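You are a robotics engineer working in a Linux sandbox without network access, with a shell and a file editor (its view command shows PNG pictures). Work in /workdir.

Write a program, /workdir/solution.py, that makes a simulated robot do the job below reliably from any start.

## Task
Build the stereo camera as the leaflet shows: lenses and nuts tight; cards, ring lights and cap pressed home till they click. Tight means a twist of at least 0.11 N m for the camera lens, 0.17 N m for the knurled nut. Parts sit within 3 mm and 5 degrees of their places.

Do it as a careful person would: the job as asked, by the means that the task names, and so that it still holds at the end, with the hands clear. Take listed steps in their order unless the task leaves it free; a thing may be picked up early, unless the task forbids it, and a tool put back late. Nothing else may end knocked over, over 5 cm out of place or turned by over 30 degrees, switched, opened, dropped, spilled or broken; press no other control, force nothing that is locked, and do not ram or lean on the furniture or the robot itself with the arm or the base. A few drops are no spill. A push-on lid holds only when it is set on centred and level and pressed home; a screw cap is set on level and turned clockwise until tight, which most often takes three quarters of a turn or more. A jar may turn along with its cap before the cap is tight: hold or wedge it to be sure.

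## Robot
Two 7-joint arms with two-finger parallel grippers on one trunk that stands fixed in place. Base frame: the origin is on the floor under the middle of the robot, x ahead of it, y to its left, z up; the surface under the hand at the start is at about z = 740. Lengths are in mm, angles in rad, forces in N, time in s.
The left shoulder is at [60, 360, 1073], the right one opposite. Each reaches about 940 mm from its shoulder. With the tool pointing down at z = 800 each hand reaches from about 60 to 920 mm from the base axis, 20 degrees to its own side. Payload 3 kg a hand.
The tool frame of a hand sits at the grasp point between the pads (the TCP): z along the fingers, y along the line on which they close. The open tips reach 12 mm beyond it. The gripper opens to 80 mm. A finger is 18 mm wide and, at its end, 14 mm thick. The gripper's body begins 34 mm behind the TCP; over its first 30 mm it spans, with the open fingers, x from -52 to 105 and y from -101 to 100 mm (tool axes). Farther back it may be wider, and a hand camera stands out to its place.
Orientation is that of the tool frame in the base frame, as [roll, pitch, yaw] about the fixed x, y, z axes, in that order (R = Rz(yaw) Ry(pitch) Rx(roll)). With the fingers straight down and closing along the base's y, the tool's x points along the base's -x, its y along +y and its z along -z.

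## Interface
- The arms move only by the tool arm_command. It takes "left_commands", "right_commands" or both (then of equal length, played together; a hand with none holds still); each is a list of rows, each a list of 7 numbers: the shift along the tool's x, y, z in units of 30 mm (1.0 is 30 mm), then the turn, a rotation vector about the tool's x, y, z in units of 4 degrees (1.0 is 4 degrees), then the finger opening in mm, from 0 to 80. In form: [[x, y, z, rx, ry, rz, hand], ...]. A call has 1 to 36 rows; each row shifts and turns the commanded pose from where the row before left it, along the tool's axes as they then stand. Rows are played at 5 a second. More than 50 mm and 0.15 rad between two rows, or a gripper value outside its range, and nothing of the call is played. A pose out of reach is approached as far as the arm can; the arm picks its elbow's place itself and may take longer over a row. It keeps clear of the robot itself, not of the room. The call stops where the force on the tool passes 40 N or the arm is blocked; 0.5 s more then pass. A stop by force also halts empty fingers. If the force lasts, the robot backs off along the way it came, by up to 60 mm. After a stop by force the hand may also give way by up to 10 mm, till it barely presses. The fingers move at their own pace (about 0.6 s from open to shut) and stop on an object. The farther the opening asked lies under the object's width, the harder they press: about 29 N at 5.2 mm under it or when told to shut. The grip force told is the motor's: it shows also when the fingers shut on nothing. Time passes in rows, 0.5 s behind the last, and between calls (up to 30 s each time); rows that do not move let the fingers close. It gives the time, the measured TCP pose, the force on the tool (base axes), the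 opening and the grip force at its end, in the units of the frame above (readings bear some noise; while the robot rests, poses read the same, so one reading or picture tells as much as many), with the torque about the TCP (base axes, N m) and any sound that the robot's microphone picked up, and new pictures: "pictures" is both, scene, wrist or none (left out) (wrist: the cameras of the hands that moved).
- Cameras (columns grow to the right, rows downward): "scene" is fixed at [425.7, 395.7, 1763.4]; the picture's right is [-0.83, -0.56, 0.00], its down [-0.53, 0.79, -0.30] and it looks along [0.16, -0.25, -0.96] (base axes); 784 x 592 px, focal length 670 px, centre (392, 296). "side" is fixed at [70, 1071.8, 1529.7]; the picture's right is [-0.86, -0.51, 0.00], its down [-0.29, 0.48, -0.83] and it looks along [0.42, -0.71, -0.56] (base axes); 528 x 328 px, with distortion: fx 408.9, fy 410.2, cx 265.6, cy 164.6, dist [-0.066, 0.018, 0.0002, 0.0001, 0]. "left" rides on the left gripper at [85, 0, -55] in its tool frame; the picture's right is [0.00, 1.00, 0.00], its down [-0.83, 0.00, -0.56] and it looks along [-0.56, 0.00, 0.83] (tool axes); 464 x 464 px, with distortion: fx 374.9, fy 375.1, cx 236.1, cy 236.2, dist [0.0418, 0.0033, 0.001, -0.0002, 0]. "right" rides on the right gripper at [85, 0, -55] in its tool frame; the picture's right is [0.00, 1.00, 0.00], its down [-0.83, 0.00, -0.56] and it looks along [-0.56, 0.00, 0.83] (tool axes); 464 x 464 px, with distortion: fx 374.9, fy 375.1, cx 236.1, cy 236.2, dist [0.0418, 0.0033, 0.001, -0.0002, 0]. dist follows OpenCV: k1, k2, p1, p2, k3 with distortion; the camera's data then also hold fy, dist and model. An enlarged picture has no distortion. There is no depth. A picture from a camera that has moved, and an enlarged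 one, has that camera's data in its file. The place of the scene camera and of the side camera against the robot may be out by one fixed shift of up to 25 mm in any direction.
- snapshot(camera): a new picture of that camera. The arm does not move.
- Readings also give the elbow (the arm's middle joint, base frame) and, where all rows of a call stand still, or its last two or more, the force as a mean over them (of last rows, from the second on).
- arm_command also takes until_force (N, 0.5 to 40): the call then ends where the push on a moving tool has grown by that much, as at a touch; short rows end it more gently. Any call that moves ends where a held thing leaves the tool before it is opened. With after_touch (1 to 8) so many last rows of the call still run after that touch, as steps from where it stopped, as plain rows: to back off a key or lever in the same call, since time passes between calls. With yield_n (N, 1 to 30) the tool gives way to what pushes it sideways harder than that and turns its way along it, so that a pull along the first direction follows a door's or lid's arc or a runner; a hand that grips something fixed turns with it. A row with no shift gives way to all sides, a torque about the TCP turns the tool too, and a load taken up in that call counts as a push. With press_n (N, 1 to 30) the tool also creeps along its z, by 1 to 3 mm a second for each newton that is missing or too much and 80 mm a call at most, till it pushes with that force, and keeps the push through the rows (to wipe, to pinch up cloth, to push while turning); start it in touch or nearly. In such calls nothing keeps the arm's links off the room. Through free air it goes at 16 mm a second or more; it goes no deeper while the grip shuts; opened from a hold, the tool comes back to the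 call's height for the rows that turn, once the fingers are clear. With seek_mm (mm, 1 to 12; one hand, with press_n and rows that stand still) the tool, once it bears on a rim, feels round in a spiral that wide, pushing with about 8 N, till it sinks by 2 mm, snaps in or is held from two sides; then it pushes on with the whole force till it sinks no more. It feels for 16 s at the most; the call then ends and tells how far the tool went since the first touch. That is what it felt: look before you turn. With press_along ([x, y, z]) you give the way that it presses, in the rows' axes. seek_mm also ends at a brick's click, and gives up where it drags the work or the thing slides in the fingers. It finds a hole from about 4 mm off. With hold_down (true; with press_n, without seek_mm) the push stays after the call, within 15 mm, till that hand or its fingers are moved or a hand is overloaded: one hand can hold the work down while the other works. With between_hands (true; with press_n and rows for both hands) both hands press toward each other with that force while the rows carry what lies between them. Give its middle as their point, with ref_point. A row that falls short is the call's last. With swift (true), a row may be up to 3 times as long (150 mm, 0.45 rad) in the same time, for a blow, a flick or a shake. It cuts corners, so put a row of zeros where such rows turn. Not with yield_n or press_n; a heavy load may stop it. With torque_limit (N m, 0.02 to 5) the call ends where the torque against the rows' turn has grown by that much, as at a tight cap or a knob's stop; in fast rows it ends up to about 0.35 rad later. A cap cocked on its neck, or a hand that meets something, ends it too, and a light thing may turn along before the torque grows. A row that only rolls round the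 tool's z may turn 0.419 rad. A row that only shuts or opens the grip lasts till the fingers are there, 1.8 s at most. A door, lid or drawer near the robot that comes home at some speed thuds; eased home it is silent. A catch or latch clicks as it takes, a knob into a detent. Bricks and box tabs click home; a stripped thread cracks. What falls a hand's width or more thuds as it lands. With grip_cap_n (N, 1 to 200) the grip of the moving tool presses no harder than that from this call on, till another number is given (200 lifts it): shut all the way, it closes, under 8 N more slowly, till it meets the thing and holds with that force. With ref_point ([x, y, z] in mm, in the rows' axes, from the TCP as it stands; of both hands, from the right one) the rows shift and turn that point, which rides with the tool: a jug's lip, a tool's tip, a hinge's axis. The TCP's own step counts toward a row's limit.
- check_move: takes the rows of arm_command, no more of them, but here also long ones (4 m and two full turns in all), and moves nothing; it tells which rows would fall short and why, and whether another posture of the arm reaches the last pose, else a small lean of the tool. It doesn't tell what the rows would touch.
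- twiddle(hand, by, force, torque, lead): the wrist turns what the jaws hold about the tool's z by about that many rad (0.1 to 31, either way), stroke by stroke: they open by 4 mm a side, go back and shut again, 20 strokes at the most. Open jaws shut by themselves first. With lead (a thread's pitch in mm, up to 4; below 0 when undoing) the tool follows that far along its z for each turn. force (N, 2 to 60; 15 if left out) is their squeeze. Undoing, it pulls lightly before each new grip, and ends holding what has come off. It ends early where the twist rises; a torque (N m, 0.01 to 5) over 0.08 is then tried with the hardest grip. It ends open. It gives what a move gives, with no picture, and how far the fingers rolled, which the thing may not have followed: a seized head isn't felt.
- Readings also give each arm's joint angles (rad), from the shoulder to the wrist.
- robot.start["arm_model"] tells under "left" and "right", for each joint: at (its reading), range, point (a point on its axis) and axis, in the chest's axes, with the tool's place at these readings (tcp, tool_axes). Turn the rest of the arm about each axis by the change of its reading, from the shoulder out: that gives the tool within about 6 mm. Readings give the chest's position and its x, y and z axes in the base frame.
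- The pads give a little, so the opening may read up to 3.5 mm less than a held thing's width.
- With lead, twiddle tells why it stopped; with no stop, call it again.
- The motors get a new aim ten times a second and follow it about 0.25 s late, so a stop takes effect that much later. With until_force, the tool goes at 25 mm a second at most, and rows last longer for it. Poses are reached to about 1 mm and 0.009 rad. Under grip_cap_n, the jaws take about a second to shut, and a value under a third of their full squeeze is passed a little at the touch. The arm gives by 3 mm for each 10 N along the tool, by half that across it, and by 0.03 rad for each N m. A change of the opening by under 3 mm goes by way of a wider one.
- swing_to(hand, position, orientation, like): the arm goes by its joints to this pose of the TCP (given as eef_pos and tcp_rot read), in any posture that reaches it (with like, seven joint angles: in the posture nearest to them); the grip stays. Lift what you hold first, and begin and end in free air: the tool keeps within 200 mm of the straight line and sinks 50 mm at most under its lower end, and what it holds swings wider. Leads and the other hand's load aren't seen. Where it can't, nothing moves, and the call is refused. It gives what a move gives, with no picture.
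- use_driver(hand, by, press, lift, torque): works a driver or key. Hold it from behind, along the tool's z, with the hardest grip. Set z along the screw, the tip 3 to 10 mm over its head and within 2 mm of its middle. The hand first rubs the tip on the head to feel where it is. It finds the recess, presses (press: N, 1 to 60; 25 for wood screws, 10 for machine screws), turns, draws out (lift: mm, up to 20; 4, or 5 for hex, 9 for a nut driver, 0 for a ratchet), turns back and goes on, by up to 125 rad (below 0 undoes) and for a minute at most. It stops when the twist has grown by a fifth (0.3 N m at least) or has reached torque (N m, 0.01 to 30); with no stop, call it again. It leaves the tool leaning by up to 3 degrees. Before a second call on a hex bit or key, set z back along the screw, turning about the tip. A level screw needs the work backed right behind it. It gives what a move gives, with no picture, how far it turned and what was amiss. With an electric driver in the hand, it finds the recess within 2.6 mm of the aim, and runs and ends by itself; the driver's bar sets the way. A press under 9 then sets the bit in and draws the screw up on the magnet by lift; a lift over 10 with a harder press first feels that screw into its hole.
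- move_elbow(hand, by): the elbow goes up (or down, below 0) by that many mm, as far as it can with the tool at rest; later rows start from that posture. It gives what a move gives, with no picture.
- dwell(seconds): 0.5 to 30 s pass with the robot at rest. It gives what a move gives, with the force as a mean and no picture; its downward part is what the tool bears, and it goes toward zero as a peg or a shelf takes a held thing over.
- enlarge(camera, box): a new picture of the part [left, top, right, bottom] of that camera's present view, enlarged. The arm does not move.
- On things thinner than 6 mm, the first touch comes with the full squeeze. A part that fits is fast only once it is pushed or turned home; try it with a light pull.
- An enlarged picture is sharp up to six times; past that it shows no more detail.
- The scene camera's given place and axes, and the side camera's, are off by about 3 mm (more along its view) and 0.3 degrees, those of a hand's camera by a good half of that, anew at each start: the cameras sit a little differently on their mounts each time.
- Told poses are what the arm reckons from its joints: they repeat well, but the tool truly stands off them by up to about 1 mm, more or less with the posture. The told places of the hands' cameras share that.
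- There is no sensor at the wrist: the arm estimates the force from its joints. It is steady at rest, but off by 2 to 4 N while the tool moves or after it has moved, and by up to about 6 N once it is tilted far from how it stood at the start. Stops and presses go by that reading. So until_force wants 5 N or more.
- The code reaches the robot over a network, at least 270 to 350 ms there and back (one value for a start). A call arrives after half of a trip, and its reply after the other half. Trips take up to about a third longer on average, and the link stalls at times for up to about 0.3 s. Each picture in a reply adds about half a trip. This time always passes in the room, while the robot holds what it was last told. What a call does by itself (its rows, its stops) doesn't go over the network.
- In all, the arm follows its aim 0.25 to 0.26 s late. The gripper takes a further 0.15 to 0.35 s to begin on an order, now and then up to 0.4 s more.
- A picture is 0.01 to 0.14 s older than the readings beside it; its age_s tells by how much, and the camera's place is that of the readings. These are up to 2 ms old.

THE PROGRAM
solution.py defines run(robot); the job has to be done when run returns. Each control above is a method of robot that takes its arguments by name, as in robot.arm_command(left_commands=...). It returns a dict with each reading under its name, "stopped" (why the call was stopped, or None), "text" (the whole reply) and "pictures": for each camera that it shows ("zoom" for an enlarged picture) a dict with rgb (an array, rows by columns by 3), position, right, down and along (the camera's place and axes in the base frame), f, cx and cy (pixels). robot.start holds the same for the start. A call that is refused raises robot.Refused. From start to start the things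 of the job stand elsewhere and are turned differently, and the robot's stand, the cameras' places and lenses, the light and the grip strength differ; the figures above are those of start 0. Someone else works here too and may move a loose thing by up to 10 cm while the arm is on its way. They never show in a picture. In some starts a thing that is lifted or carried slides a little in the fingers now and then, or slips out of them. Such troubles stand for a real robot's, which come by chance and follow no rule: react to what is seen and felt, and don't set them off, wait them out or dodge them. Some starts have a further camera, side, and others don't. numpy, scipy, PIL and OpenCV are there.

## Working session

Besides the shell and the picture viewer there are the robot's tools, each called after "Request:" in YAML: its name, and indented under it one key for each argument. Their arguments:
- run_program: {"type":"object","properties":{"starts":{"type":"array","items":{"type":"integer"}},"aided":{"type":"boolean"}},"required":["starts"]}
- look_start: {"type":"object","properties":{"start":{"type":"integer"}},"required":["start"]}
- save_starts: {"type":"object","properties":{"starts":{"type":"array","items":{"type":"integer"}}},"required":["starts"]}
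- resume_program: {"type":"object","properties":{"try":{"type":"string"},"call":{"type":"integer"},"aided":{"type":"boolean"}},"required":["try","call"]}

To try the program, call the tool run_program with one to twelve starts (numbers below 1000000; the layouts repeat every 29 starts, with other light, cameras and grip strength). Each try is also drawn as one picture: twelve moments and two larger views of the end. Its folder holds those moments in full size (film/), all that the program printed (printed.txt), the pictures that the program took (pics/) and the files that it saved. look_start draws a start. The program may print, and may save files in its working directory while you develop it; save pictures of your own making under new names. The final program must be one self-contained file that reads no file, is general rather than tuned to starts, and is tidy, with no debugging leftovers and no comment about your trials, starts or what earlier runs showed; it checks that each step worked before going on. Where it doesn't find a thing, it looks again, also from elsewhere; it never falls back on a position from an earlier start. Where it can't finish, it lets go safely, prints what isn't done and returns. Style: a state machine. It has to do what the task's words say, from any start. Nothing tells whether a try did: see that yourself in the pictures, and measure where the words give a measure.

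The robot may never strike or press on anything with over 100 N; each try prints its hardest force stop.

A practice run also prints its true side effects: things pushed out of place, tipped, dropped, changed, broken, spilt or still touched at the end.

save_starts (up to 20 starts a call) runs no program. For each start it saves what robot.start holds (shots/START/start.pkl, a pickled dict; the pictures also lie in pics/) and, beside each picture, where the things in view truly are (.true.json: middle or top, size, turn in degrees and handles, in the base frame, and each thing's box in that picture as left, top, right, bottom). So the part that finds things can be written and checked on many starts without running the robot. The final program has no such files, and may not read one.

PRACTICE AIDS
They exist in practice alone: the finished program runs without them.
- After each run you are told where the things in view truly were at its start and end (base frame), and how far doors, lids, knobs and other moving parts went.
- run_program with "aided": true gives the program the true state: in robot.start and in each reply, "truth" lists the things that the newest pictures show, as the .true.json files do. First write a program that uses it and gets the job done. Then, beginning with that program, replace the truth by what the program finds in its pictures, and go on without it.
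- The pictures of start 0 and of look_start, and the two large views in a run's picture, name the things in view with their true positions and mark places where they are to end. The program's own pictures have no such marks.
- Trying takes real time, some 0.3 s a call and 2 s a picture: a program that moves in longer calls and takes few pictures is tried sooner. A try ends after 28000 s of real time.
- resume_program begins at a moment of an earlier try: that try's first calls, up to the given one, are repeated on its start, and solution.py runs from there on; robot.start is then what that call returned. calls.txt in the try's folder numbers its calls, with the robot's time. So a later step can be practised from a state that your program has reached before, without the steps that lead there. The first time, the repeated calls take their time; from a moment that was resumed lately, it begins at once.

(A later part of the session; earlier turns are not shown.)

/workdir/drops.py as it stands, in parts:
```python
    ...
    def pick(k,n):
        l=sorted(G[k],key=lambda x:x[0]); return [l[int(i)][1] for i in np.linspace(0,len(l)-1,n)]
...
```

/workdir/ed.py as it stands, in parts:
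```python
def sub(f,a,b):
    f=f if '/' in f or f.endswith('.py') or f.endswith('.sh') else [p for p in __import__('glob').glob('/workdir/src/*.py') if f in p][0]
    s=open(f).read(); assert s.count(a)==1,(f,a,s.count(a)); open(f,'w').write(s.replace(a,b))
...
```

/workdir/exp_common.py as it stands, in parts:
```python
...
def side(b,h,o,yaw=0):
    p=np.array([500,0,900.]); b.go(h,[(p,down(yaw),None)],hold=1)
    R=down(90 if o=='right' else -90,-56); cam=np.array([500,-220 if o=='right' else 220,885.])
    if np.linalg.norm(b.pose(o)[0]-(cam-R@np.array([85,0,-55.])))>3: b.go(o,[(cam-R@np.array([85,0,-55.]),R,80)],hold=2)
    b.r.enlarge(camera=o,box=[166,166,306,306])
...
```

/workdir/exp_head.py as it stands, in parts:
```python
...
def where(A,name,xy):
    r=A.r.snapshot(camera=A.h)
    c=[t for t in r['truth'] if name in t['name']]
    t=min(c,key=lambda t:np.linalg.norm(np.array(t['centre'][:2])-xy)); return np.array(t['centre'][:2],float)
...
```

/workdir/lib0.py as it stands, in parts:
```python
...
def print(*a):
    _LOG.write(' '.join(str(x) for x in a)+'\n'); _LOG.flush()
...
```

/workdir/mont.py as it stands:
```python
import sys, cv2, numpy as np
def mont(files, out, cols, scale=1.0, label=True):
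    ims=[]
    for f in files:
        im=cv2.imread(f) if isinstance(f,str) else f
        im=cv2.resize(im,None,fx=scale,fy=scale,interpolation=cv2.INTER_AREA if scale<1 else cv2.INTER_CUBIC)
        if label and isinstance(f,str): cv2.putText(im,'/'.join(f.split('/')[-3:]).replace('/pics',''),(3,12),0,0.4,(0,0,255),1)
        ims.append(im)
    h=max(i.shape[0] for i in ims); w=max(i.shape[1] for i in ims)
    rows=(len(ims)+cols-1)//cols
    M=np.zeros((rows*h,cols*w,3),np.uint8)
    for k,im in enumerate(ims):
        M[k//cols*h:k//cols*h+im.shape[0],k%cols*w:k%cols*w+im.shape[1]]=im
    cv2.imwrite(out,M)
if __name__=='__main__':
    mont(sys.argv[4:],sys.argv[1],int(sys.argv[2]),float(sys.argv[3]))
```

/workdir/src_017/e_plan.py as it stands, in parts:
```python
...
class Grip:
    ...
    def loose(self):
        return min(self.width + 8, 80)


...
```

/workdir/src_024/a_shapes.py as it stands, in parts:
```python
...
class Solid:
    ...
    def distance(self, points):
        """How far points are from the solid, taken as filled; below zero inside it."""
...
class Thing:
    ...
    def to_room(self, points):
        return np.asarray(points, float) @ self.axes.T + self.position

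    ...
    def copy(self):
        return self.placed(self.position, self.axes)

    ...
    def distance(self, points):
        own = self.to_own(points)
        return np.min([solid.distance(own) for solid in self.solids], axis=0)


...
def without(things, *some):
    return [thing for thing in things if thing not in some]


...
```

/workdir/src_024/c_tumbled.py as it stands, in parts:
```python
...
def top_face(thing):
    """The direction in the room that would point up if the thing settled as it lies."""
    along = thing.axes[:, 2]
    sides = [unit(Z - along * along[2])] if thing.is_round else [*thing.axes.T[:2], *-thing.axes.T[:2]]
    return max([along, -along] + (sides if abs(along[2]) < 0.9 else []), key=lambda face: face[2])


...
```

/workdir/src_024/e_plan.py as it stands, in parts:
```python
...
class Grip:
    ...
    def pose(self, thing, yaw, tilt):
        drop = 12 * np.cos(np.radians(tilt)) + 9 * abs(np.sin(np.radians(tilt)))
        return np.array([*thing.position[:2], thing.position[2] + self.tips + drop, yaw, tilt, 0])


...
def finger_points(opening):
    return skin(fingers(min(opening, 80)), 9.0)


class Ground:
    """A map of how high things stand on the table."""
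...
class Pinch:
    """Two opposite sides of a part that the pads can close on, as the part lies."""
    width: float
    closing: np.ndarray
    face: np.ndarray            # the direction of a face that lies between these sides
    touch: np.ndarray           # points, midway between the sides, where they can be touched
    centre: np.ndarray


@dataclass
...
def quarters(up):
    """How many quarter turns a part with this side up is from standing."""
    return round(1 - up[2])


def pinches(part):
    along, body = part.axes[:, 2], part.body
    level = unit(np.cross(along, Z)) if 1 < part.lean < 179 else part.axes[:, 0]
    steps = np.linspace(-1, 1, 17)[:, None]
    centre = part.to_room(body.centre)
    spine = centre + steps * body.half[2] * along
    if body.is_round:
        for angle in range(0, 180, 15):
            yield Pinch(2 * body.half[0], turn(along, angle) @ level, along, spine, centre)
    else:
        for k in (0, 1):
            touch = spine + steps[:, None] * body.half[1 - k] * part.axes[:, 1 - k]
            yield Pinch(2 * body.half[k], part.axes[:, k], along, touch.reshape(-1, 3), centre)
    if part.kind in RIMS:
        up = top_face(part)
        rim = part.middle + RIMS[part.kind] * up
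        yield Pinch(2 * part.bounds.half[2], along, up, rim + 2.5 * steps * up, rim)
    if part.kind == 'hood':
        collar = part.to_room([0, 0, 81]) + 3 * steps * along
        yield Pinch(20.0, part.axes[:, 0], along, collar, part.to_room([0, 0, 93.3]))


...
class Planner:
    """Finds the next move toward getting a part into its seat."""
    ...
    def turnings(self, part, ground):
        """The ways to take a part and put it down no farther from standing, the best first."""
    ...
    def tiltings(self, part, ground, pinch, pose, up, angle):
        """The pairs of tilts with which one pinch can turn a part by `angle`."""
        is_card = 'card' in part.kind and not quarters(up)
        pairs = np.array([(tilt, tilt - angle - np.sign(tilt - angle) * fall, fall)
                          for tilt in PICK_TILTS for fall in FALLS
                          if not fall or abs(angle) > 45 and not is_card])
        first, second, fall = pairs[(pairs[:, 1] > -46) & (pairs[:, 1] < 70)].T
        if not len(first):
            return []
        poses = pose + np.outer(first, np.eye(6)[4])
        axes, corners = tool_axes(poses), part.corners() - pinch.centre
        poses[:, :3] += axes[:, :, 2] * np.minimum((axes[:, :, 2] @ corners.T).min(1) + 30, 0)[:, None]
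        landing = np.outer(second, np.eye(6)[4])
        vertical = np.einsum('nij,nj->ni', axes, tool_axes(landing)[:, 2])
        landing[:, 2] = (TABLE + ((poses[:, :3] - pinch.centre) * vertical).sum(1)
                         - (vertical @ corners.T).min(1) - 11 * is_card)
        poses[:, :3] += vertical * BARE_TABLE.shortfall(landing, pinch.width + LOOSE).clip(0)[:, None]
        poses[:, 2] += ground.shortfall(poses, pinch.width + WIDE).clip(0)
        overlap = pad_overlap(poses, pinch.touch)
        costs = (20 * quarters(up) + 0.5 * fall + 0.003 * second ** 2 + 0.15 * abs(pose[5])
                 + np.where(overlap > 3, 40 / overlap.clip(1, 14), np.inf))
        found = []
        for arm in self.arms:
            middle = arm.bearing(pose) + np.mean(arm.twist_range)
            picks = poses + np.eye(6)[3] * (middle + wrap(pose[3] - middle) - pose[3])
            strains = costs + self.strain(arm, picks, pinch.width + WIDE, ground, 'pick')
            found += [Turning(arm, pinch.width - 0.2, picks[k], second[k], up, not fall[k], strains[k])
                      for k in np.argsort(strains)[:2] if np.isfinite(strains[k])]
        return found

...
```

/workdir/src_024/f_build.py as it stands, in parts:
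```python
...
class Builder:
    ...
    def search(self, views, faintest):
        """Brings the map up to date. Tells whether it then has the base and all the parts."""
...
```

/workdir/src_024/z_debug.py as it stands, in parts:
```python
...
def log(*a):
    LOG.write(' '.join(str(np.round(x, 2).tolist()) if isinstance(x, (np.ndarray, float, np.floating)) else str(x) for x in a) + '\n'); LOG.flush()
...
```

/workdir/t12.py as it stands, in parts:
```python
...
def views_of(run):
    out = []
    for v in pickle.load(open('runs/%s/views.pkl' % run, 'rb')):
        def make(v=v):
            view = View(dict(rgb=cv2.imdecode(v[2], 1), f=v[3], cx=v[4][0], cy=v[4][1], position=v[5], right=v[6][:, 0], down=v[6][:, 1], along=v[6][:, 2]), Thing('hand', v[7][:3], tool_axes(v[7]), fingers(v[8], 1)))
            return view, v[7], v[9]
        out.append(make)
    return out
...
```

```bash
cd /workdir && cat t10.py; cat dev.py | head -60; grep -n -B3 -A45 "^!!" runs/024_start17/log.txt | grep -v best_fit | sed -E 's/ q \[[^]]*\]//' | cut -c1-220 | tail -75
```

```text
"""planner test: a part of each kind in each attitude at random places"""
from t5 import *
def one(s):
    rng=np.random.default_rng(s); st=pickle.load(open('/workdir/shots/0/start.pkl','rb')); arms=[Arm(Fake(st),h) for h in ('left','right')]
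    T=layout(s); base=[t for t in T if t.kind=='base'][0]; hood=[t for t in T if t.kind=='hood'][0]
    fixed=[standing('holder',*np.mean([t.position[:2] for t in T if 'card' in t.kind],0),90),leaflet_board(*LEAF.get(s,((max(915,hood.position[0]+85,*[t.position[0]+75 for t in T if abs(t.position[1]-hood.position[1])<230]),hood.position[1]),0)),420)]
    top=(GRID[...,0]>min(t.position[0] for t in T)-30)&(GRID[...,1]>-520)&(GRID[...,1]<760)
    for n in rng.choice(15,int(sys.argv[1]),replace=False):
        loose=[t for t in T if t is not base]; mounted=[]
        for k,step in enumerate(STEPS[:n+1]):
            p=[t for t in loose if t.kind==step[0]][0]; loose.remove(p)
            if k<n: mounted.append(nominal_seat(base,step))
        seat=nominal_seat(base,STEPS[n]); G=Ground(loose+[base]+mounted+fixed); up=[X,Y,-Z][rng.integers(3)] if p.kind not in('hood','filter') else Y
        while 1:
            f=rng.random(); xy=p.position[:2]*f+(1-f)*seat.position[:2]+rng.normal(size=2)*50
            q=standing(p.kind,*xy,rng.uniform(0,360)); q=resting(q,q.axes@up)
            if G.above(q.outline(3)*[1,1,0]+[0,0,740.5],2).min()>0 and xy[0]>top.any(1).argmax()*4+350: break
        loose.append(q); out=[]; t0=time.time()
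        for k in range(6):
            m=Planner(arms,loose,[base]+mounted+fixed,top,[]).next_move(base,seat,False)
            if m is None: out.append('FAIL'); break
            out.append('%s:%s w%d t%d>%d r%d d%d q%d%s'%(m.arm.side[0],m.part.kind[:4],m.width,m.pick[4],m.place[4],m.pick[5],np.linalg.norm((m.place-m.pick)[:2]),quarters(m.target.axes[2]),' STEP' if m.is_step else ''))
            if m.is_step: break
            loose.remove(m.part); loose.append(m.target)
        print(s,p.kind,up.astype(int),xy.round(),'%.0fs'%(time.time()-t0),' | '.join(out),flush=True)
if __name__=='__main__':
    import multiprocessing as mp
    mp.Pool(2).map(one,list(map(int,sys.argv[2:])),1)
import pickle,sys,glob,time
import numpy as np,cv2
from mont import mont
for f in sorted(glob.glob('/workdir/src/[a-y]_*.py')): exec(compile(open(f).read(),f,'exec'))
NAME={'camera base':'base','camera cube':'cube','pattern projector':'projector','camera hood':'hood','lens filter':'filter','image card':'green card','power card':'blue card','camera lens':'lens','knurled nut':'nut','ring light':'ring light','projector cap':'cap'}
def from_truth(t): return standing(NAME[t['name']],t['centre'][0],t['centre'][1],t['yaw'],t['foot_top_z'][0])
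def R5(q): return Rotation.from_euler('ZXY',[q[3],0,180+q[4]],degrees=True).as_matrix()
def dataset(s):
    d=pickle.load(open('/workdir/runs/009_start%s/data.pkl'%s,'rb'))
    things=[from_truth(t) for t in d['truth'].values()]
    return things,[(tag,h,View(p,Thing('hand',np.array(q[:3]),R5(q),fingers(80,1)+HAND_BODY[:1]))) for tag,h,q,p in d['pics']]
def overlay(view,groups,scene,k=1,text=''):
    im=cv2.resize(view.rgb[:,:,::-1],None,fx=k,fy=k,interpolation=cv2.INTER_CUBIC)
    for g in groups:
        e=Edges(view,g if isinstance(g,list) else [g],scene,3.0)
        if not len(e.points): continue
        o,w=e.nearest(1.5*e.tolerance); px=view.project(e.points)[0]
        for p,a,b in zip(px,o,w):
            cv2.circle(im,tuple(np.rint(((p+.5)*k-.5)*16).astype(int)),16,(0,255,0) if b>.5 and abs(a)<1.3*e.tolerance else (255,0,255),-1,cv2.LINE_AA,4)
    cv2.putText(im,text,(4,18),0,.55,(0,255,255),2); return im
408-   . 193 549.2 l 5  [620.4, 478.8, 1149.2] F [2.2, -0.2, 0.9] Tz 0.06 w 61.1 0.1 
409-   look 46 [620.4, 478.8, 1149.2, -0.22, 20.0, 0.03]
410-   . 195 551.8 l 5  [739.4, 299.3, 1099.5] F [0.0, 0.1, 0.6] Tz -0.14 w 61.1 0.1 
411-   look 47 [739.4, 299.3, 1099.5, -0.09, 0.0, 0.09]
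412-   . 197 554.0 l 4  [619.7, 179.1, 1149.6] F [1.5, -1.3, 0.7] Tz 0.09 w 61.1 0.1 
413-   look 48 [619.7, 179.1, 1149.6, -0.32, 19.94, 0.3]
414-   . 199 557.3 l 8  [420.1, 569.9, 1039.7] F [1.1, -0.3, 1.2] Tz 0.0 w 61.1 0.1 
415-   . 200 559.6 r 6  [620.5, -339.9, 1149.7] F [0.1, -1.2, 0.3] Tz -0.03 w 59.1 0.1 
416-   look 49 [620.5, -339.9, 1149.7, 0.16, 20.0, -0.19]
417-   . 202 562.0 r 5  [739.6, -158.7, 1098.9] F [0.7, 0.6, 0.2] Tz 0.12 w 59.1 0.1 
418-   look 50 [739.6, -158.7, 1098.9, 0.21, 0.17, -0.21]
419-   . 204 564.1 r 3  [619.3, -100.2, 1150.0] F [0.4, -0.5, -1.3] Tz 0.04 w 59.1 0.0 
420-   look 51 [619.3, -100.2, 1150.0, 0.39, 19.88, -0.03]
423-   found [('base', 609, -2, -95), ('ring ', 809, -329, 0), ('ring ', 455, -103, 0), ('filte', 847, -134, 0), ('filte', 538, -356, 0), ('cap', 609, -362, 0), ('nut', 829, 145, 0), ('nut', 610, 422, 0), ('hood!', 764, 
424-== calibrate 564.1 7
425-   mounts [0.41, 0.2, 1.42, -0.14, -0.07, -0.06] [0.25, -0.39, 4.57, 0.03, 0.04, 0.02]
426-== choose 564.1 7
427:!! choose Setback there is no way to fetch a hood 
428-== recover 564.1 7
429-   . 206 568.4 l 3  [419.9, 570.0, 1040.0] F [2.2, -0.3, 0.6] Tz -0.07 w 69.2 0.1 
430-   . 207 570.3 r 3  [619.5, -100.6, 1149.8] F [0.2, -0.4, -1.2] Tz 0.05 w 67.1 0.0 
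431-== survey 570.3 7
432-   . 208 573.1 r 9  [418.2, -569.9, 1040.8] F [0.8, -0.1, 0.0] Tz 0.03 w 67.1 0.0 
433-   . 209 575.1 l 5  [620.2, 479.8, 1150.3] F [0.6, -0.9, 0.5] Tz 0.06 w 69.2 0.1 
434-   look 52 [620.2, 479.8, 1150.3, -0.29, 20.11, -0.09]
435-   . 211 577.7 l 5  [739.6, 299.4, 1100.2] F [1.8, -0.2, 1.0] Tz -0.04 w 69.2 0.0 
436-   look 53 [739.6, 299.4, 1100.2, 0.03, 0.29, 0.09]
437-   . 213 580.0 l 4  [619.3, 180.1, 1150.6] F [2.0, -1.1, 1.3] Tz 0.02 w 69.2 0.1 
438-   look 54 [619.3, 180.1, 1150.6, -0.16, 19.82, 0.19]
439-   . 215 583.7 l 8  [420.5, 570.0, 1040.7] F [0.1, -0.1, 1.4] Tz -0.09 w 69.2 0.0 
440-   . 216 585.9 r 6  [620.3, -340.0, 1149.3] F [-0.5, -1.2, -0.7] Tz 0.1 w 67.1 0.1 
441-   look 55 [620.3, -340.0, 1149.3, -0.36, 20.0, -0.35]
442-   . 218 589.0 r 5  [740.8, -162.1, 1099.9] F [0.8, -0.3, -0.4] Tz -0.1 w 67.1 0.0 
443-   look 56 [740.8, -162.1, 1099.9, -0.32, 0.0, -0.32]
444-   . 220 591.1 r 3  [621.3, -99.6, 1150.4] F [0.2, -0.2, -0.6] Tz 0.01 w 67.1 0.0 
445-   look 57 [621.3, -99.6, 1150.4, -0.14, 20.11, -0.19]
448-   found [('base', 609, -2, -95), ('ring ', 809, -329, 0), ('ring ', 455, -103, 0), ('filte', 847, -134, 0), ('filte', 538, -356, 0), ('cap', 609, -362, 0), ('nut', 829, 145, 0), ('nut', 610, 422, 0), ('hood!', 764, 
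449-== calibrate 591.1 7
450-   mounts [0.41, 0.2, 1.42, -0.14, -0.07, -0.06] [0.25, -0.39, 4.57, 0.03, 0.04, 0.02]
451-== choose 591.1 7
452:!! choose Setback there is no way to fetch a hood 
453-== recover 591.1 7
454-   . 222 596.3 l 3  [420.2, 570.3, 1040.8] F [0.9, 0.5, 0.7] Tz -0.07 w 77.1 0.0 
455-   . 223 599.0 r 3  [621.6, -99.1, 1150.1] F [0.0, -0.9, -0.9] Tz 0.07 w 75.1 0.1 
456-== survey 599.0 7
457-   . 224 601.8 r 9  [418.9, -568.7, 1038.7] F [1.2, 0.2, 0.9] Tz -0.06 w 75.1 0.1 
458-   . 225 604.4 l 5  [618.4, 480.2, 1149.4] F [1.4, -1.3, 1.5] Tz -0.01 w 77.1 0.0 
459-   look 58 [618.4, 480.2, 1149.4, -0.09, 20.0, 0.19]
460-   . 227 607.6 l 5  [739.6, 299.4, 1100.2] F [1.1, -0.4, 0.7] Tz -0.15 w 77.1 0.1 
461-   look 59 [739.6, 299.4, 1100.2, -0.21, -0.11, 0.09]
462-   . 229 610.0 l 4  [619.5, 179.5, 1149.6] F [1.4, -0.7, 0.2] Tz 0.06 w 77.1 0.1 
463-   look 60 [619.5, 179.5, 1149.6, -0.29, 20.0, -0.09]
464-   . 231 613.3 l 8  [420.0, 570.0, 1040.0] F [1.1, -0.1, -0.1] Tz -0.06 w 77.1 0.0 
465-   . 232 616.1 r 6  [620.2, -339.5, 1150.1] F [0.1, -0.6, 0.1] Tz -0.04 w 75.1 0.1 
466-   look 61 [620.2, -339.5, 1150.1, -0.1, 20.23, 0.03]
467-   . 234 619.3 r 5  [740.2, -160.2, 1098.8] F [1.0, 0.3, -0.5] Tz 0.1 w 75.1 0.0 
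468-   look 62 [740.2, -160.2, 1098.8, -0.09, 0.06, -0.09]
469-   . 236 621.4 r 3  [620.3, -100.4, 1149.7] F [0.2, 0.4, 0.3] Tz -0.03 w 75.1 0.1 
470-   look 63 [620.3, -100.4, 1149.7, 0.19, 19.82, 0.03]
473-   likeliest cap 6 merit 0.62 [608.0, -364.0, 747.4] truth [607.0, -361.0, 747.0] yaw -38.0 tilt 0 foot 740.0
474-   found [('base', 609, -2, -95), ('ring ', 809, -329, 0), ('ring ', 455, -103, 0), ('filte', 847, -134, 0), ('filte', 538, -356, 0), ('nut', 829, 145, 0), ('nut', 610, 422, 0), ('hood!', 764, -104, -109), ('cap?', 6
475-== calibrate 621.4 7
476-   mounts [0.41, 0.2, 1.42, -0.14, -0.07, -0.06] [0.25, -0.39, 4.57, 0.03, 0.04, 0.02]
477-== choose 621.4 7
478-== examine 621.4 7
479-   . 238 629.6 r 15  [607.4, -363.5, 843.4] F [0.8, 0.1, -1.1] Tz 0.09 w 75.1 0.3 
480-   look 64 [607.4, -363.5, 843.4, 184.7, -0.17, -0.15]
481-   . 240 632.9 r 9  [607.5, -363.6, 843.5] F [1.2, 0.1, 0.4] Tz 0.02 w 75.1 0.1 
482-   look 65 [607.5, -363.6, 843.5, 69.42, 0.0, -0.09]
483-   . 242 636.1 r 9  [607.4, -363.3, 843.1] F [1.1, 0.4, -0.1] Tz 0.0 w 75.1 0.0 
484-   look 66 [607.4, -363.3, 843.1, -45.81, 0.0, 0.21]
485-   identify cap sure 0.97 [607.95, -361.0, 747.5] lean 0 guess [608.0, -364.0, 747.4] truth [607.0, -361.0, 747.0] yaw -38.0 tilt 0 foot 740.0
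486-== choose 636.1 7
487:!! choose Setback there is no way to fetch a hood 
488-end 636.1 7
```

```bash
cd /workdir && grep -n -B12 -A32 -m1 "^!!" runs/024_start17/log.txt | grep -v best_fit | sed -E 's/ q \[[^]]*\]//' | cut -c1-200; cat mont.py; cat t12.py | head -20
```

```text
357-      fit locate_assembly base 8 score 0.85 n 819 moved [-0.01, -0.17, 0.33] [0.0, 0.0, 0.0] at [608.45, -1.2, 740.33] -95.2 truth [608.0, -1.0, 752.0] yaw -95.0 tilt 0 foot 740.0
358-== approach 484.9 7
359-   . 161 487.9 r 4  [772.0, -103.0, 894.4] F [0.1, -0.3, 0.3] Tz -0.02 w 67.1 0.2 
360-   look 36 [772.0, -103.0, 894.4, 68.62, 0.23, -0.32]
361-      fit approach hood 1 score 0.80 n 219 moved [-0.33, -0.5, 0.0] [0.0, 0.0, -0.02] at [772.03, -103.81, 740.0] 68.6 truth [771.0, -105.0, 782.0] yaw -112.0 tilt 0 foot 740.0
362-== grasp 487.9 7
363-   . 164 490.7 r 4  [771.7, -103.6, 843.4] F [1.2, 0.9, 0.1] Tz -0.02 w 67.1 0.0 
364-   . 165 493.2 r 8 {'until': 10} [771.9, -103.8, 804.8] F [0.5, 0.2, 0.2] Tz 0.02 w 67.1 0.0 
365-   . 166 494.9 r 2 {'grip_': 200} [772.4, -103.5, 803.7] F [1.3, 0.7, 0.0] Tz 0.02 w 54.0 36.0 
366-== carry 494.9 7
367-   . 167 497.6 r 13  [715.1, -68.7, 903.0] F [-0.5, 0.1, 0.2] Tz -0.07 w 43.2 0.2 ['stopped in row 10 (right hand): the held thing left the tool; the commanded pose is now the measured one']
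368:!! carry Setback the hood has left the fingers 
369-== recover 497.6 7
370-   . 168 499.5 l 3  [420.3, 570.3, 1040.0] F [0.2, -0.5, 0.9] Tz 0.01 w 53.0 0.0 
371-   . 169 501.4 r 3  [716.9, -69.7, 902.6] F [0.4, -1.1, -0.6] Tz -0.02 w 51.1 0.0 
372-== survey 501.4 7
373-   . 170 504.2 r 10  [420.1, -571.1, 1040.0] F [1.3, 0.7, -0.7] Tz -0.02 w 51.1 0.1 
374-   . 171 506.2 l 5  [621.9, 479.6, 1149.5] F [2.2, -0.3, 0.2] Tz 0.08 w 53.0 0.0 
375-   look 37 [621.9, 479.6, 1149.5, -0.17, 20.23, -0.09]
376-   . 173 508.6 l 5  [739.6, 299.7, 1099.3] F [0.3, -1.0, 1.8] Tz -0.06 w 53.0 0.0 
377-   look 38 [739.6, 299.7, 1099.3, 0.09, 0.29, 0.21]
378-   . 175 511.0 l 4  [620.1, 179.5, 1149.3] F [1.7, -0.7, 1.0] Tz 0.02 w 53.0 0.1 
379-   look 39 [620.1, 179.5, 1149.3, 0.08, 20.11, 0.19]
380-   . 177 514.2 l 8  [419.5, 570.3, 1040.7] F [0.1, -1.3, -0.3] Tz 0.02 w 53.0 0.0 
381-   . 178 516.3 r 6  [620.2, -339.3, 1149.2] F [0.3, 0.4, -0.3] Tz 0.07 w 51.1 0.0 
382-   look 40 [620.2, -339.3, 1149.2, 0.35, 19.88, -0.41]
383-   . 180 518.9 r 5  [739.6, -160.1, 1099.7] F [0.4, 1.1, 0.3] Tz 0.01 w 51.1 0.0 
384-   look 41 [739.6, -160.1, 1099.7, 0.21, -0.11, -0.02]
385-   . 182 521.0 r 3  [619.7, -100.3, 1149.4] F [-0.1, -0.1, 0.1] Tz 0.1 w 51.1 0.1 
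386-   look 42 [619.7, -100.3, 1149.4, 0.33, 19.88, -0.36]
389-   found [('base', 609, -2, -95), ('ring ', 809, -329, 0), ('ring ', 455, -103, 0), ('filte', 847, -134, 0), ('filte', 538, -356, 0), ('cap', 609, -362, 0), ('nut', 829, 145, 0), ('nut', 610, 422,
390-== calibrate 521.0 7
391-   mounts [0.41, 0.2, 1.42, -0.14, -0.07, -0.06] [0.25, -0.39, 4.57, 0.03, 0.04, 0.02]
392-== choose 521.0 7
393-== examine 521.0 7
394-   . 184 528.4 r 15  [748.4, -50.5, 1043.1] F [1.2, -0.1, -0.8] Tz 0.05 w 51.1 0.0 
395-   look 43 [748.4, -50.5, 1043.1, 209.22, -0.11, 0.15]
396-   . 186 531.6 r 9  [748.5, -50.2, 1043.1] F [-0.1, -0.7, -0.6] Tz -0.06 w 51.1 0.0 
397-   look 44 [748.5, -50.2, 1043.1, 94.4, -0.11, -0.09]
398-   . 188 534.9 r 9  [748.4, -49.6, 1043.5] F [0.4, 0.6, -1.4] Tz 0.1 w 51.1 0.1 
399-   look 45 [748.4, -49.6, 1043.5, -20.89, -0.06, 0.09]
400-   identify hood sure 0.91 [724.21, -90.44, 768.16] lean 90 guess [748.42, -49.87, 782.0] truth [723.0, -91.0, 767.0] yaw -109.0 tilt 90 foot 740.0
import sys, cv2, numpy as np
def mont(files, out, cols, scale=1.0, label=True):
    ims=[]
    for f in files:
        im=cv2.imread(f) if isinstance(f,str) else f
        im=cv2.resize(im,None,fx=scale,fy=scale,interpolation=cv2.INTER_AREA if scale<1 else cv2.INTER_CUBIC)
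        if label and isinstance(f,str): cv2.putText(im,'/'.join(f.split('/')[-3:]).replace('/pics',''),(3,12),0,0.4,(0,0,255),1)
        ims.append(im)
    h=max(i.shape[0] for i in ims); w=max(i.shape[1] for i in ims)
    rows=(len(ims)+cols-1)//cols
    M=np.zeros((rows*h,cols*w,3),np.uint8)
    for k,im in enumerate(ims):
        M[k//cols*h:k//cols*h+im.shape[0],k%cols*w:k%cols*w+im.shape[1]]=im
    cv2.imwrite(out,M)
if __name__=='__main__':
    mont(sys.argv[4:],sys.argv[1],int(sys.argv[2]),float(sys.argv[3]))
from dev import *
import re, ast, types
def views_of(run):
    out = []
    for v in pickle.load(open('runs/%s/views.pkl' % run, 'rb')):
        def make(v=v):
            view = View(dict(rgb=cv2.imdecode(v[2], 1), f=v[3], cx=v[4][0], cy=v[4][1], position=v[5], right=v[6][:, 0], down=v[6][:, 1], along=v[6][:, 2]), Thing('hand', v[7][:3], tool_axes(v[7]), fingers(v[8], 1)))
            return view, v[7], v[9]
        out.append(make)
    return out
vec = lambda p, l: np.array(ast.literal_eval(re.search(p + r' (\[.*?\])', l).group(1)))
if __name__ == '__main__':
  stats = {}
  for run in sys.argv[1:]:
    V = views_of(run); L = open('runs/%s/log.txt' % run).read().split('\n')
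    for i, l in enumerate(L):
        if l.startswith('   plan'): plan = l
        if 'grip_\': 200' in l: pickz = ast.literal_eval(re.search(r'\} (\[.*?\])', l).group(1))[2]
        if 'fit measure_load' in l and L[i-1].startswith('   look') and 'truth' in l and 'tumble' not in plan:
            view, pose, T = V[int(L[i-1].split()[1])]()
```

```bash
cd /workdir && export OMP_NUM_THREADS=1 && python - <<'EOF'
from t12 import *
V=views_of('024_start17')
ims=[V[k]()[0].rgb[:,:,::-1].copy() for k in (43,44,45)]
print(ims[0].shape)
mont(ims,'v/a.png',3,0.7)
EOF
```

```text
(464, 464, 3)
```

View /workdir/v/a.png

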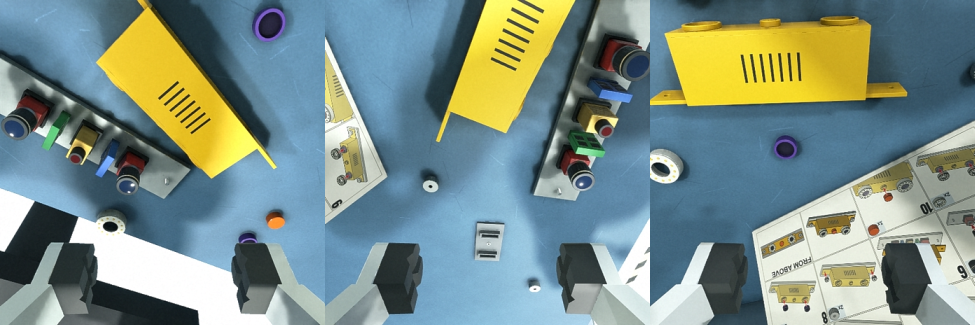

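```bash
cd /workdir && cat exp_nut.py; echo ------; cat exp_slip.py; echo -----; cat t5.py | head -30; cat ed.py
```

```text
def run(robot):
    """development only: what torque do strokes on a seated nut reach?"""
    r = Spy(robot); st = dict(robot.start); st.setdefault('chest position', [0.2, 0, 1072.7]); r.start = st
    side = 'left' if st['left_eef_pos'][2] < 800 else 'right'
    arm = Arm(r, side); arm.opening = 32.2; end = arm.pose.copy(); log('start', end); end[4:] = -26, 0
    def truth():
        T = r.enlarge(camera=side, box=[0, 0, 464, 464]).get('truth') or []
        log('T', [(t['name'][-4:], t['centre'], t['yaw']) for t in T if t['name'] in ('camera base', 'knurled nut') and np.linalg.norm(np.array(t['centre']) - end[:3]) < 160])
    def swing(angles):
        for a in angles: arm.to(turned_about(end, end, a), (30, 21))
    at = 0; end[2] = 778.5
    def tz(n):
        out = []
        for _ in range(n):
            arm.reply = r.dwell(seconds=0.5); out.append(float(arm.reading('wrist_torque')[2]))
        return out
    def ready(span):
        swing(np.linspace(at, span, 5)[1:]); arm.wait().play(swift=True)
        arm.grip(0).wait().play(grip_cap_n=31)
    for k in range(2):
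        ready(40); a = tz(5); swing(np.linspace(40, 0, 11)[1:]); arm.play(); b = [float(arm.reading('wrist_torque')[2])] + tz(6); at = 0
        if not k: log('R', arm.reply['text'])
        arm.grip(32.2).play(); c = tz(5); log('R closed', a, 'turned', b, 'open', c)
    for name, steps in (('slow1', [1] * 30), ('slow2', [2] * 20), ('ramp', [.3, .3, .5, .5, 1, 1, 2, 2] + [4] * 8), ('wait', [0, 0, 0, 0] + [4] * 10), ('back', [-2, -2, -2] + [4] * 10)):
        res = []
        for limit in (.10, .14, .18, .14, .18):
            span = 45; ready(span); swing(span - np.cumsum(steps))
            stopped = arm.wait().play(torque_limit=limit); at = arm.pose[3] - end[3]
            res.append('%.2f:%s' % (limit, 'S%d' % (span - at) if stopped else '--'))
            arm.grip(32.2).play()
        log('R', name, *res)
    truth()
------

def run(robot):
    """development only: how far does a part fly that slips out, for three squeezes?"""
    r = Spy(robot); b = Builder(r); b.survey(); random = np.random.default_rng(int(abs(b.base.position[1]) * 10))
    def truth():
        for arm in b.arms: b.park(arm)
        T = r.snapshot(camera='scene').get('truth') or []
        b.loose, b.usable = [t for t in b.loose if 'card' in t.kind or t.kind == 'hood'], []
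        for t in T:
            kind = NAME.get(t['name'])
            if kind in SEATINGS and 'card' not in kind and kind != 'hood' and t['foot_top_z'][0] > 735:
                thing = standing(kind, *t['centre'][:2], t['yaw']); b.loose.append(thing)
                if (t['tilt'] < 2 or t['tilt'] > 178 and kind in ('cube', 'filter', 'cap', 'ring light')) and t['foot_top_z'][0] < 741.5: b.usable.append(thing)
        return T
    truth(); part = None
    for n in range(64):
        if part is None or n % 6 == 0:
            options = []
            planner = Planner(b.arms, b.loose, without(b.scene, *b.loose), b.tabletop, [])
            for thing in b.usable:
                for arm in b.arms:
                    for cost, pose in planner.holds(arm, GRIPS[thing.kind][0], thing, Ground(without(b.scene, thing)), 'pick').values():
                        if cost < 1.5 and abs(pose[4]) < 11: options.append((cost + 3 * (thing is part) + random.random() * 2 - (thing.kind in ('cube', 'lens', 'projector')), thing, arm, pose))
            if not options: break
            _, part, arm, pose = min(options, key=lambda o: o[0]); width = GRIPS[part.kind][0].width
            b.move = Move(arm, width, part, pose, part, pose, 0)
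            arm.opening = width + WIDE; b.travel(arm, at_height(pose, pose[2] + 60))
            arm.to(at_height(pose, pose[2] + 20)).to(pose, (8, 4)).wait()
        under = (width, 5.2, 2.6)[random.integers(3)]
        try:
            arm.grip(width - under).wait().play(grip_cap_n=200); force = float(arm.reading('grip_force'))
            if not arm.grips(width): raise OutOfReach('missed')
            arm.load = in_tool(part, pose); rest = b.loose; b.loose = without(b.loose, part)
            arm.to_height(pose[2] + 14, (7, 2)).to_height(pose[2] + 95, LADEN).wait()
            top = arm.pose.copy(); side = top + np.r_[unit(np.array([600, 100 * arm.sign]) - top[:2] + [1, 1]) * 100, 0, 0, 0, 0]
            arm.to(side, (48, 8)).wait().to(top, (48, 8)).wait(3).play()
            if not arm.grips(width): raise Setback('gone')
            arm.to_height(pose[2] + 28, (25, 2)).play()
            arm.to_height(pose[2] - 1, (5, 2)).play(until_force=7); slid = arm.measured[2] - pose[2]
            arm.load = None; b.loose = rest
            arm.grip(width + WIDE).wait(2).to(pose, (8, 4)).wait().play()
            log('R held', part.kind, '%.1f' % min(under, 9), force, 'slid', slid)
        except Setback as e:
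            arm.rows = []; arm.load = None; arm.take_bearings(); at = arm.pose.copy()
            others = [t.position[:2] for t in b.loose if t.kind == part.kind and t is not part]
            arm.grip(width + WIDE).to_height(900).play(); T = truth()
            c = [t for t in T if NAME.get(t['name']) == part.kind and all(np.linalg.norm(o - t['centre'][:2]) > 3 for o in others)]
            log('R lost', part.kind, '%.1f' % min(under, 9), force, 'n', n, str(e)[-12:].replace(' ', '_'), 'hand', (at - pose)[:3].round(), [(round(float(np.linalg.norm(t['centre'][:2] - pose[:2]))), t['tilt']) for t in c])
            part = None
-----
from dev import *
import json
class Fake:
    def __init__(s,st): s.start=st
def layout(s):
    T={}
    for f in glob.glob(f'/workdir/shots/{s}/pics/*.true.json'):
        for t in json.load(open(f))['things']: T[(t['name'],tuple(t['centre']))]=t
    return [from_truth(t) for t in T.values()]
LEAF={1:((932,224),16),2:((919,268),-1),3:((927,118),6),4:((985,66),-4),6:((923,102),-4),8:((898,-149),-15),11:((1015,-6),-6)}
def simulate(s,things=None,verbose=True):
    st=pickle.load(open(f'/workdir/shots/0/start.pkl','rb')); arms=[Arm(Fake(st),h) for h in ('left','right')]
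    T=things or layout(s); base=[t for t in T if t.kind=='base'][0]; loose=[t for t in T if t is not base]
    fixed=[standing('holder',*np.mean([t.position[:2] for t in T if 'card' in t.kind],0),90)]
    hood=[t for t in T if t.kind=='hood'][0]
    fixed.append(leaflet_board(*LEAF.get(s,((max(915,hood.position[0]+85,*[t.position[0]+75 for t in T if abs(t.position[1]-hood.position[1])<230]),hood.position[1]),0)),420))
    top=(GRID[...,0]>base.position[0]*0+min(t.position[0] for t in T)-30)&(GRID[...,1]>-520)&(GRID[...,1]<760)
    mounted=[]; out=[]; t0=time.time(); ok=True
    for step in STEPS:
        for k in range(4):
            P=Planner(arms,loose,[base]+mounted+fixed,top,[])
            m=P.next_move(base,nominal_seat(base,step),not mounted)
            if m is None: out.append('FAIL '+step[0]); ok=False; break
            tag=m.arm.side[0].upper()+':'+m.part.kind[:4]+('' if m.is_step else '>(%d,%d,%d)'%(*m.target.position[:2],m.target.yaw))+(' t%d'%m.pick[4] if m.pick[4] else '')+(' KNOB' if m.width!=GRIPS[m.part.kind][0].width else '')+(' c%.0f'%m.cost if m.cost>(9 if m.is_step else 20) else '')
            out.append(tag) if not m.is_step or m.cost>9 else None
            if m.part is base: base=m.target; continue
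            loose.remove(m.part)
            if m.is_step: mounted.append(m.target); break
            loose.append(m.target)
        if m is None or not m.is_step: ok=False; break
def sub(f,a,b):
    f=f if '/' in f or f.endswith('.py') or f.endswith('.sh') else [p for p in __import__('glob').glob('/workdir/src/*.py') if f in p][0]
    s=open(f).read(); assert s.count(a)==1,(f,a,s.count(a)); open(f,'w').write(s.replace(a,b))
def between(f,a,b,new):
    f=[p for p in __import__('glob').glob('/workdir/src/*.py') if f in p][0]
    s=open(f).read(); i=s.index(a); j=s.index(b,i) if b else len(s); open(f,'w').write(s[:i]+new+s[j:])
```

```bash
cd /workdir && export OMP_NUM_THREADS=1 && python - <<'EOF'
from ed import *
sub('e_plan', """    touch: np.ndarray           # points, midway between the sides, where they can be touched
    centre: np.ndarray
""", """    touch: np.ndarray           # points, midway between the sides, where they can be touched
    centre: np.ndarray
    wall: tuple = (0, 0, 0)     # the direction of a face at the centre that bars the fingers
""")
sub('e_plan', """    if part.kind == 'hood':
        collar = part.to_room([0, 0, 81]) + 3 * steps * along
        yield Pinch(20.0, part.axes[:, 0], along, collar, part.to_room([0, 0, 93.3]))
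""", """    if part.kind == 'hood' and part.lean > 45:
        collar = part.to_room([0, 0, 81]) + 3 * steps * along
        yield Pinch(20.0, part.axes[:, 0], along, collar, part.to_room([0, 0, 78.1]) + 2 * Z, along)
""")
sub('e_plan', """        landing = np.outer(second, np.eye(6)[4])
""", """        poses[:, :3] -= np.outer((pinch.wall @ axes @ finger_points(0).T).min(1), pinch.wall)
        landing = np.outer(second, np.eye(6)[4])
""")
EOF
sed -e 's/for n in rng.choice(15,int(sys.argv\[1\]),replace=False)/for n in [7]*int(sys.argv[1])/' t10.py > t13.py; time python t13.py 3 0 2 5 8 13 17
```

```text
2 hood [0 1 0] [851.  59.] 0s FAIL
0 hood [0 1 0] [732. 153.] 0s l:hood w19 t-12>68 r0 d0 q0 | l:hood w53 t0>0 r0 d217 q0 STEP
0 hood [0 1 0] [758. 271.] 0s l:hood w19 t-12>68 r0 d0 q0 | l:hood w53 t0>0 r0 d260 q0 STEP
0 hood [0 1 0] [780. 152.] 0s FAIL
2 hood [0 1 0] [796. 148.] 0s l:hood w19 t0>0 r0 d186 q1 | l:hood w19 t36>-45 r0 d0 q0 | l:hood w53 t0>0 r0 d147 q0 STEP
2 hood [0 1 0] [817. -27.] 0s r:hood w19 t-12>68 r0 d107 q0 | r:hood w53 t0>0 r0 d223 q0 STEP
5 hood [0 1 0] [813.  20.] 0s FAIL
5 hood [0 1 0] [848.  77.] 0s FAIL
5 hood [0 1 0] [801. -10.] 0s FAIL
8 hood [0 1 0] [741.   3.] 0s l:hood w19 t0>0 r0 d98 q1 | l:hood w19 t-34>51 r0 d0 q0 | l:hood w53 t0>0 r0 d285 q0 STEP
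8 hood [0 1 0] [770. -22.] 0s FAIL
13 hood [0 1 0] [788.  74.] 0s l:hood w19 t46>-39 r0 d0 q0 | l:hood w53 t0>0 r0 d155 q0 STEP
8 hood [0 1 0] [788. -48.] 0s FAIL
13 hood [0 1 0] [681.  85.] 0s l:hood w19 t-12>69 r0 d0 q0 | l:hood w53 t0>0 r0 d146 q0 STEP
17 hood [0 1 0] [ 840. -145.] 0s FAIL
13 hood [0 1 0] [461. -10.] 0s l:hood w19 t46>-39 r0 d108 q0 | l:hood w53 t0>0 r0 d165 q0 STEP
17 hood [0 1 0] [719. -59.] 0s r:hood w19 t0>0 r0 d58 q1 | r:hood w19 t36>-45 r0 d129 q0 | r:hood w53 t0>0 r0 d238 q0 STEP
17 hood [0 1 0] [719. -42.] 0s r:hood w19 t0>0 r0 d67 q1 | r:hood w19 t36>-45 r0 d65 q0 | r:hood w53 t0>0 r0 d186 q0 STEP
real	0m3.368s
user	0m5.030s
sys	0m0.324s
```

```bash
cd /workdir && export OMP_NUM_THREADS=1 && python - <<'EOF'
from ed import *
sub('t13.py', "if m is None: out.append('FAIL'); break", "if m is None:\n                P=Planner(arms,loose,[base]+mounted+fixed,top,[]); h=loose[-1]; tt=P.turnings(h,Ground(without(loose+P.others,h))); out.append('FAIL collar %s up %s leaf %d turnings %s'%(h.to_room([0,0,81]).round(),h.axes[:2,2].round(1),fixed[1].distance(h.to_room([[0,0,81]]))[0],[(t.arm.side[0],int(t.pick[4]),int(t.tilt),quarters(t.up)) for t in tt][:6])); break")
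EOF
python t13.py 5 0 2 5 8 13 17 | grep FAIL
```

```text
2 hood [0 1 0] [851.  59.] 0s FAIL collar [889.  51. 767.] up [ 1.  -0.2] leaf 36 turnings []
0 hood [0 1 0] [780. 152.] 0s FAIL collar [812. 129. 767.] up [ 0.8 -0.6] leaf 106 turnings [('l', 0, 0, 1)]
5 hood [0 1 0] [813.  20.] 0s FAIL collar [849.   4. 767.] up [ 0.9 -0.4] leaf 81 turnings []
5 hood [0 1 0] [848.  77.] 0s FAIL collar [887.  79. 767.] up [1.  0.1] leaf 46 turnings []
2 hood [0 1 0] [847.  58.] 0s FAIL collar [886.  60. 767.] up [1.  0.1] leaf 39 turnings []
5 hood [0 1 0] [801. -10.] 0s FAIL collar [838. -23. 767.] up [ 0.9 -0.3] leaf 92 turnings []
5 hood [0 1 0] [806.  55.] 0s FAIL collar [845.  52. 767.] up [ 1.  -0.1] leaf 85 turnings []
5 hood [0 1 0] [834.  38.] 0s FAIL collar [872.  28. 767.] up [ 1.  -0.2] leaf 60 turnings []
8 hood [0 1 0] [770. -22.] 0s FAIL collar [808. -13. 767.] up [1.  0.2] leaf 124 turnings []
8 hood [0 1 0] [788. -48.] 0s FAIL collar [827. -55. 767.] up [ 1.  -0.2] leaf 96 turnings []
8 hood [0 1 0] [794. -36.] 0s FAIL collar [830. -52. 767.] up [ 0.9 -0.4] leaf 94 turnings []
17 hood [0 1 0] [ 840. -145.] 0s FAIL collar [ 879. -147.  767.] up [ 1. -0.] leaf 49 turnings []
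```

```bash
cd /workdir && export OMP_NUM_THREADS=1 && python - <<'EOF'
import re,glob,collections,ast,numpy as np
F=collections.defaultdict(list)
for f in glob.glob('runs/0[12][94]_start*/log.txt'):
    st=None
    for l in open(f):
        if l.startswith('   plan'): k=re.search(r'plan \w+ (.*?) (step|relocate|tumble|resume)', l).group(1)
        if l.startswith('== '): st=l.split()[1]
        if st in('carry','approach') and l.startswith('   . ') and 'stopped' not in l:
            F[k,st].append(ast.literal_eval(re.search(r' F (\[.*?\])',l).group(1))[2])
for k in sorted(F): print(k,len(F[k]),round(np.mean(F[k]),2),round(np.std(F[k])/len(F[k])**.5,2))
EOF
```

```text
('base', 'approach') 1 -0.7 0.0
('base', 'carry') 1 -7.5 0.0
('blue card', 'approach') 27 0.16 0.22
('blue card', 'carry') 25 -0.32 0.17
('cap', 'approach') 27 -0.14 0.2
('cap', 'carry') 22 0.41 0.25
('cube', 'approach') 68 -0.12 0.15
('cube', 'carry') 55 -0.53 0.16
('filter', 'approach') 74 0.07 0.15
('filter', 'carry') 42 0.01 0.17
('green card', 'approach') 29 -0.22 0.22
('green card', 'carry') 36 -1.12 0.49
('hood', 'approach') 51 -0.02 0.17
('hood', 'carry') 40 -1.76 0.19
('lens', 'approach') 106 -0.01 0.1
('lens', 'carry') 61 -0.38 0.15
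('nut', 'approach') 121 0.19 0.11
('nut', 'carry') 56 -0.07 0.18
('projector', 'approach') 30 0.41 0.23
('projector', 'carry') 26 -0.65 0.24
('ring light', 'approach') 69 -0.01 0.14
('ring light', 'carry') 45 -0.04 0.19
```

```bash
cd /workdir && export OMP_NUM_THREADS=1 && python - <<'EOF'
from ed import *
sub('e_plan', """        collar = part.to_room([0, 0, 81]) + 3 * steps * along
        yield Pinch(20.0, part.axes[:, 0], along, collar, part.to_room([0, 0, 78.1]) + 2 * Z, along)
""", """        for x, width in ((-75, 42.0), (0, 20.0), (75, 42.0)):
            collar, foot = part.to_room([[x, 0, 81], [x, 0, 78.1]])
            yield Pinch(width, part.axes[:, 0], along, collar + 3 * steps * along, foot + 2 * Z, along)
        for flange in part.to_room([[-135, 0, 2.5], [135, 0, 2.5]]):
            yield Pinch(5.0, along, top_face(part), flange + 3 * steps * Z, flange)
""")
sub('e_plan', """        costs = (20 * quarters(up) + 0.5 * fall + 0.003 * second ** 2 + 0.15 * abs(pose[5])
                 + np.where(overlap > 3, 40 / overlap.clip(1, 14), np.inf))
""", """        lever = np.linalg.norm((pinch.centre - part.middle)[:2])
        costs = (20 * quarters(up) + 0.5 * fall + 0.003 * second ** 2 + 0.15 * abs(pose[5])
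                 + (lever / 35) ** 2 + np.where(overlap > 3, 40 / overlap.clip(1, 14), np.inf))
""")
EOF
python t13.py 5 0 2 5 8 13 17 | cut -c1-200
```

```text
0 hood [0 1 0] [732. 153.] 0s l:hood w19 t-12>68 r0 d0 q0 | l:hood w53 t0>0 r0 d217 q0 STEP
0 hood [0 1 0] [758. 271.] 0s l:hood w19 t-12>68 r0 d0 q0 | l:hood w53 t0>0 r0 d260 q0 STEP
2 hood [0 1 0] [851.  59.] 1s r:hood w4 t0>0 r0 d93 q1 | r:hood w41 t-34>51 r0 d107 q0 | r:hood w53 t0>0 r0 d217 q0 STEP
0 hood [0 1 0] [780. 152.] 1s l:hood w19 t0>0 r0 d41 q1 | l:hood w41 t-12>68 r0 d0 q0 | l:hood w53 t0>0 r0 d188 q0 STEP
0 hood [0 1 0] [743. 239.] 0s l:hood w19 t46>-39 r0 d42 q0 | l:hood w53 t0>0 r0 d167 q0 STEP
2 hood [0 1 0] [796. 148.] 1s l:hood w19 t0>0 r0 d39 q1 | l:hood w41 t36>-45 r0 d220 q0 | l:hood w53 t0>0 r0 d143 q0 STEP
0 hood [0 1 0] [776. 257.] 0s l:hood w41 t46>-39 r0 d0 q0 | l:hood w53 t0>0 r0 d214 q0 STEP
2 hood [0 1 0] [817. -27.] 1s r:hood w41 t46>-39 r0 d0 q0 | r:hood w53 t18>18 r0 d311 q0 | l:hood w53 t0>0 r0 d131 q0 STEP
5 hood [0 1 0] [813.  20.] 1s FAIL collar [849.   4. 767.] up [ 0.9 -0.4] leaf 81 turnings [('r', -38, -38, 1)]
2 hood [0 1 0] [859.  35.] 0s r:hood w41 t36>-45 r0 d135 q0 | r:hood w53 t0>0 r0 d228 q0 STEP
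5 hood [0 1 0] [848.  77.] 1s l:hood w4 t0>0 r0 d104 q1 | l:hood w19 t46>-39 r0 d68 q0 | l:hood w53 t0>0 r0 d236 q0 STEP
2 hood [0 1 0] [847.  58.] 1s l:hood w4 t-30>-30 r0 d236 q1 | l:hood w19 t46>-39 r0 d82 q0 | l:hood w53 t0>0 r0 d145 q0 STEP
8 hood [0 1 0] [741.   3.] 0s l:hood w41 t-34>51 r0 d0 q0 | l:hood w53 t0>0 r0 d241 q0 STEP
8 hood [0 1 0] [770. -22.] 1s l:hood w4 t0>0 r0 d0 q1 | l:hood w19 t46>-39 r0 d0 q0 | l:hood w53 t0>0 r0 d411 q0 STEP
8 hood [0 1 0] [788. -48.] 1s l:hood w4 t0>0 r0 d48 q1 | r:hood w41 t-12>69 r0 d0 q0 | r:hood w53 t0>0 r0 d187 q0 STEP
8 hood [0 1 0] [794. -36.] 1s r:hood w41 t0>0 r0 d48 q1 | r:hood w41 t-12>68 r0 d0 q0 | r:hood w53 t0>0 r0 d204 q0 STEP
5 hood [0 1 0] [801. -10.] 3s FAIL collar [838. -23. 767.] up [ 0.9 -0.3] leaf 92 turnings [('r', 0, 0, 1), ('r', -12, -12, 1), ('l', 0, 0, 1), ('l', 0, 0, 1), ('l', -12, -12, 1), ('l', 12, 11, 1)]
8 hood [0 1 0] [752.  85.] 0s l:hood w19 t46>-39 r0 d0 q0 | l:hood w53 t0>0 r0 d236 q0 STEP
13 hood [0 1 0] [788.  74.] 0s l:hood w19 t46>-39 r0 d0 q0 | l:hood w53 t0>0 r0 d155 q0 STEP
13 hood [0 1 0] [681.  85.] 0s l:hood w41 t-34>51 r0 d0 q0 | l:hood w53 t0>0 r0 d152 q0 STEP
13 hood [0 1 0] [461. -10.] 0s l:hood w19 t46>-39 r0 d108 q0 | l:hood w53 t0>0 r0 d165 q0 STEP
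13 hood [0 1 0] [760.  74.] 0s l:hood w41 t46>-39 r0 d0 q0 | l:hood w53 t0>0 r0 d250 q0 STEP
5 hood [0 1 0] [806.  55.] 2s l:hood w4 t0>0 r0 d102 q1 | l:hood w19 t46>-39 r0 d73 q0 | l:hood w53 t0>0 r0 d267 q0 STEP
13 hood [0 1 0] [781.  92.] 0s l:hood w19 t46>-39 r0 d0 q0 | l:hood w53 t0>0 r0 d149 q0 STEP
17 hood [0 1 0] [ 840. -145.] 1s r:hood w4 t0>0 r0 d104 q1 | r:hood w41 t-12>69 r0 d0 q0 | r:hood w53 t0>0 r0 d217 q0 STEP
17 hood [0 1 0] [719. -59.] 0s r:hood w41 t-12>68 r0 d128 q0 | r:hood w53 t0>0 r0 d267 q0 STEP
5 hood [0 1 0] [834.  38.] 2s l:hood w4 t0>0 r0 d145 q1 | l:hood w19 t46>-39 r0 d64 q0 | l:hood w53 t0>0 r0 d267 q0 STEP
17 hood [0 1 0] [719. -42.] 0s r:hood w41 t-12>68 r0 d106 q0 | r:hood w53 t0>0 r0 d217 q0 STEP
17 hood [0 1 0] [723.   3.] 1s l:hood w19 t0>0 r0 d20 q1 | l:hood w41 t-30>55 r0 d86 q0 | l:hood w53 t0>0 r0 d198 q0 STEP
17 hood [0 1 0] [ 740. -114.] 0s r:hood w41 t36>-45 r0 d0 q0 | r:hood w53 t0>0 r0 d213 q0 STEP
```

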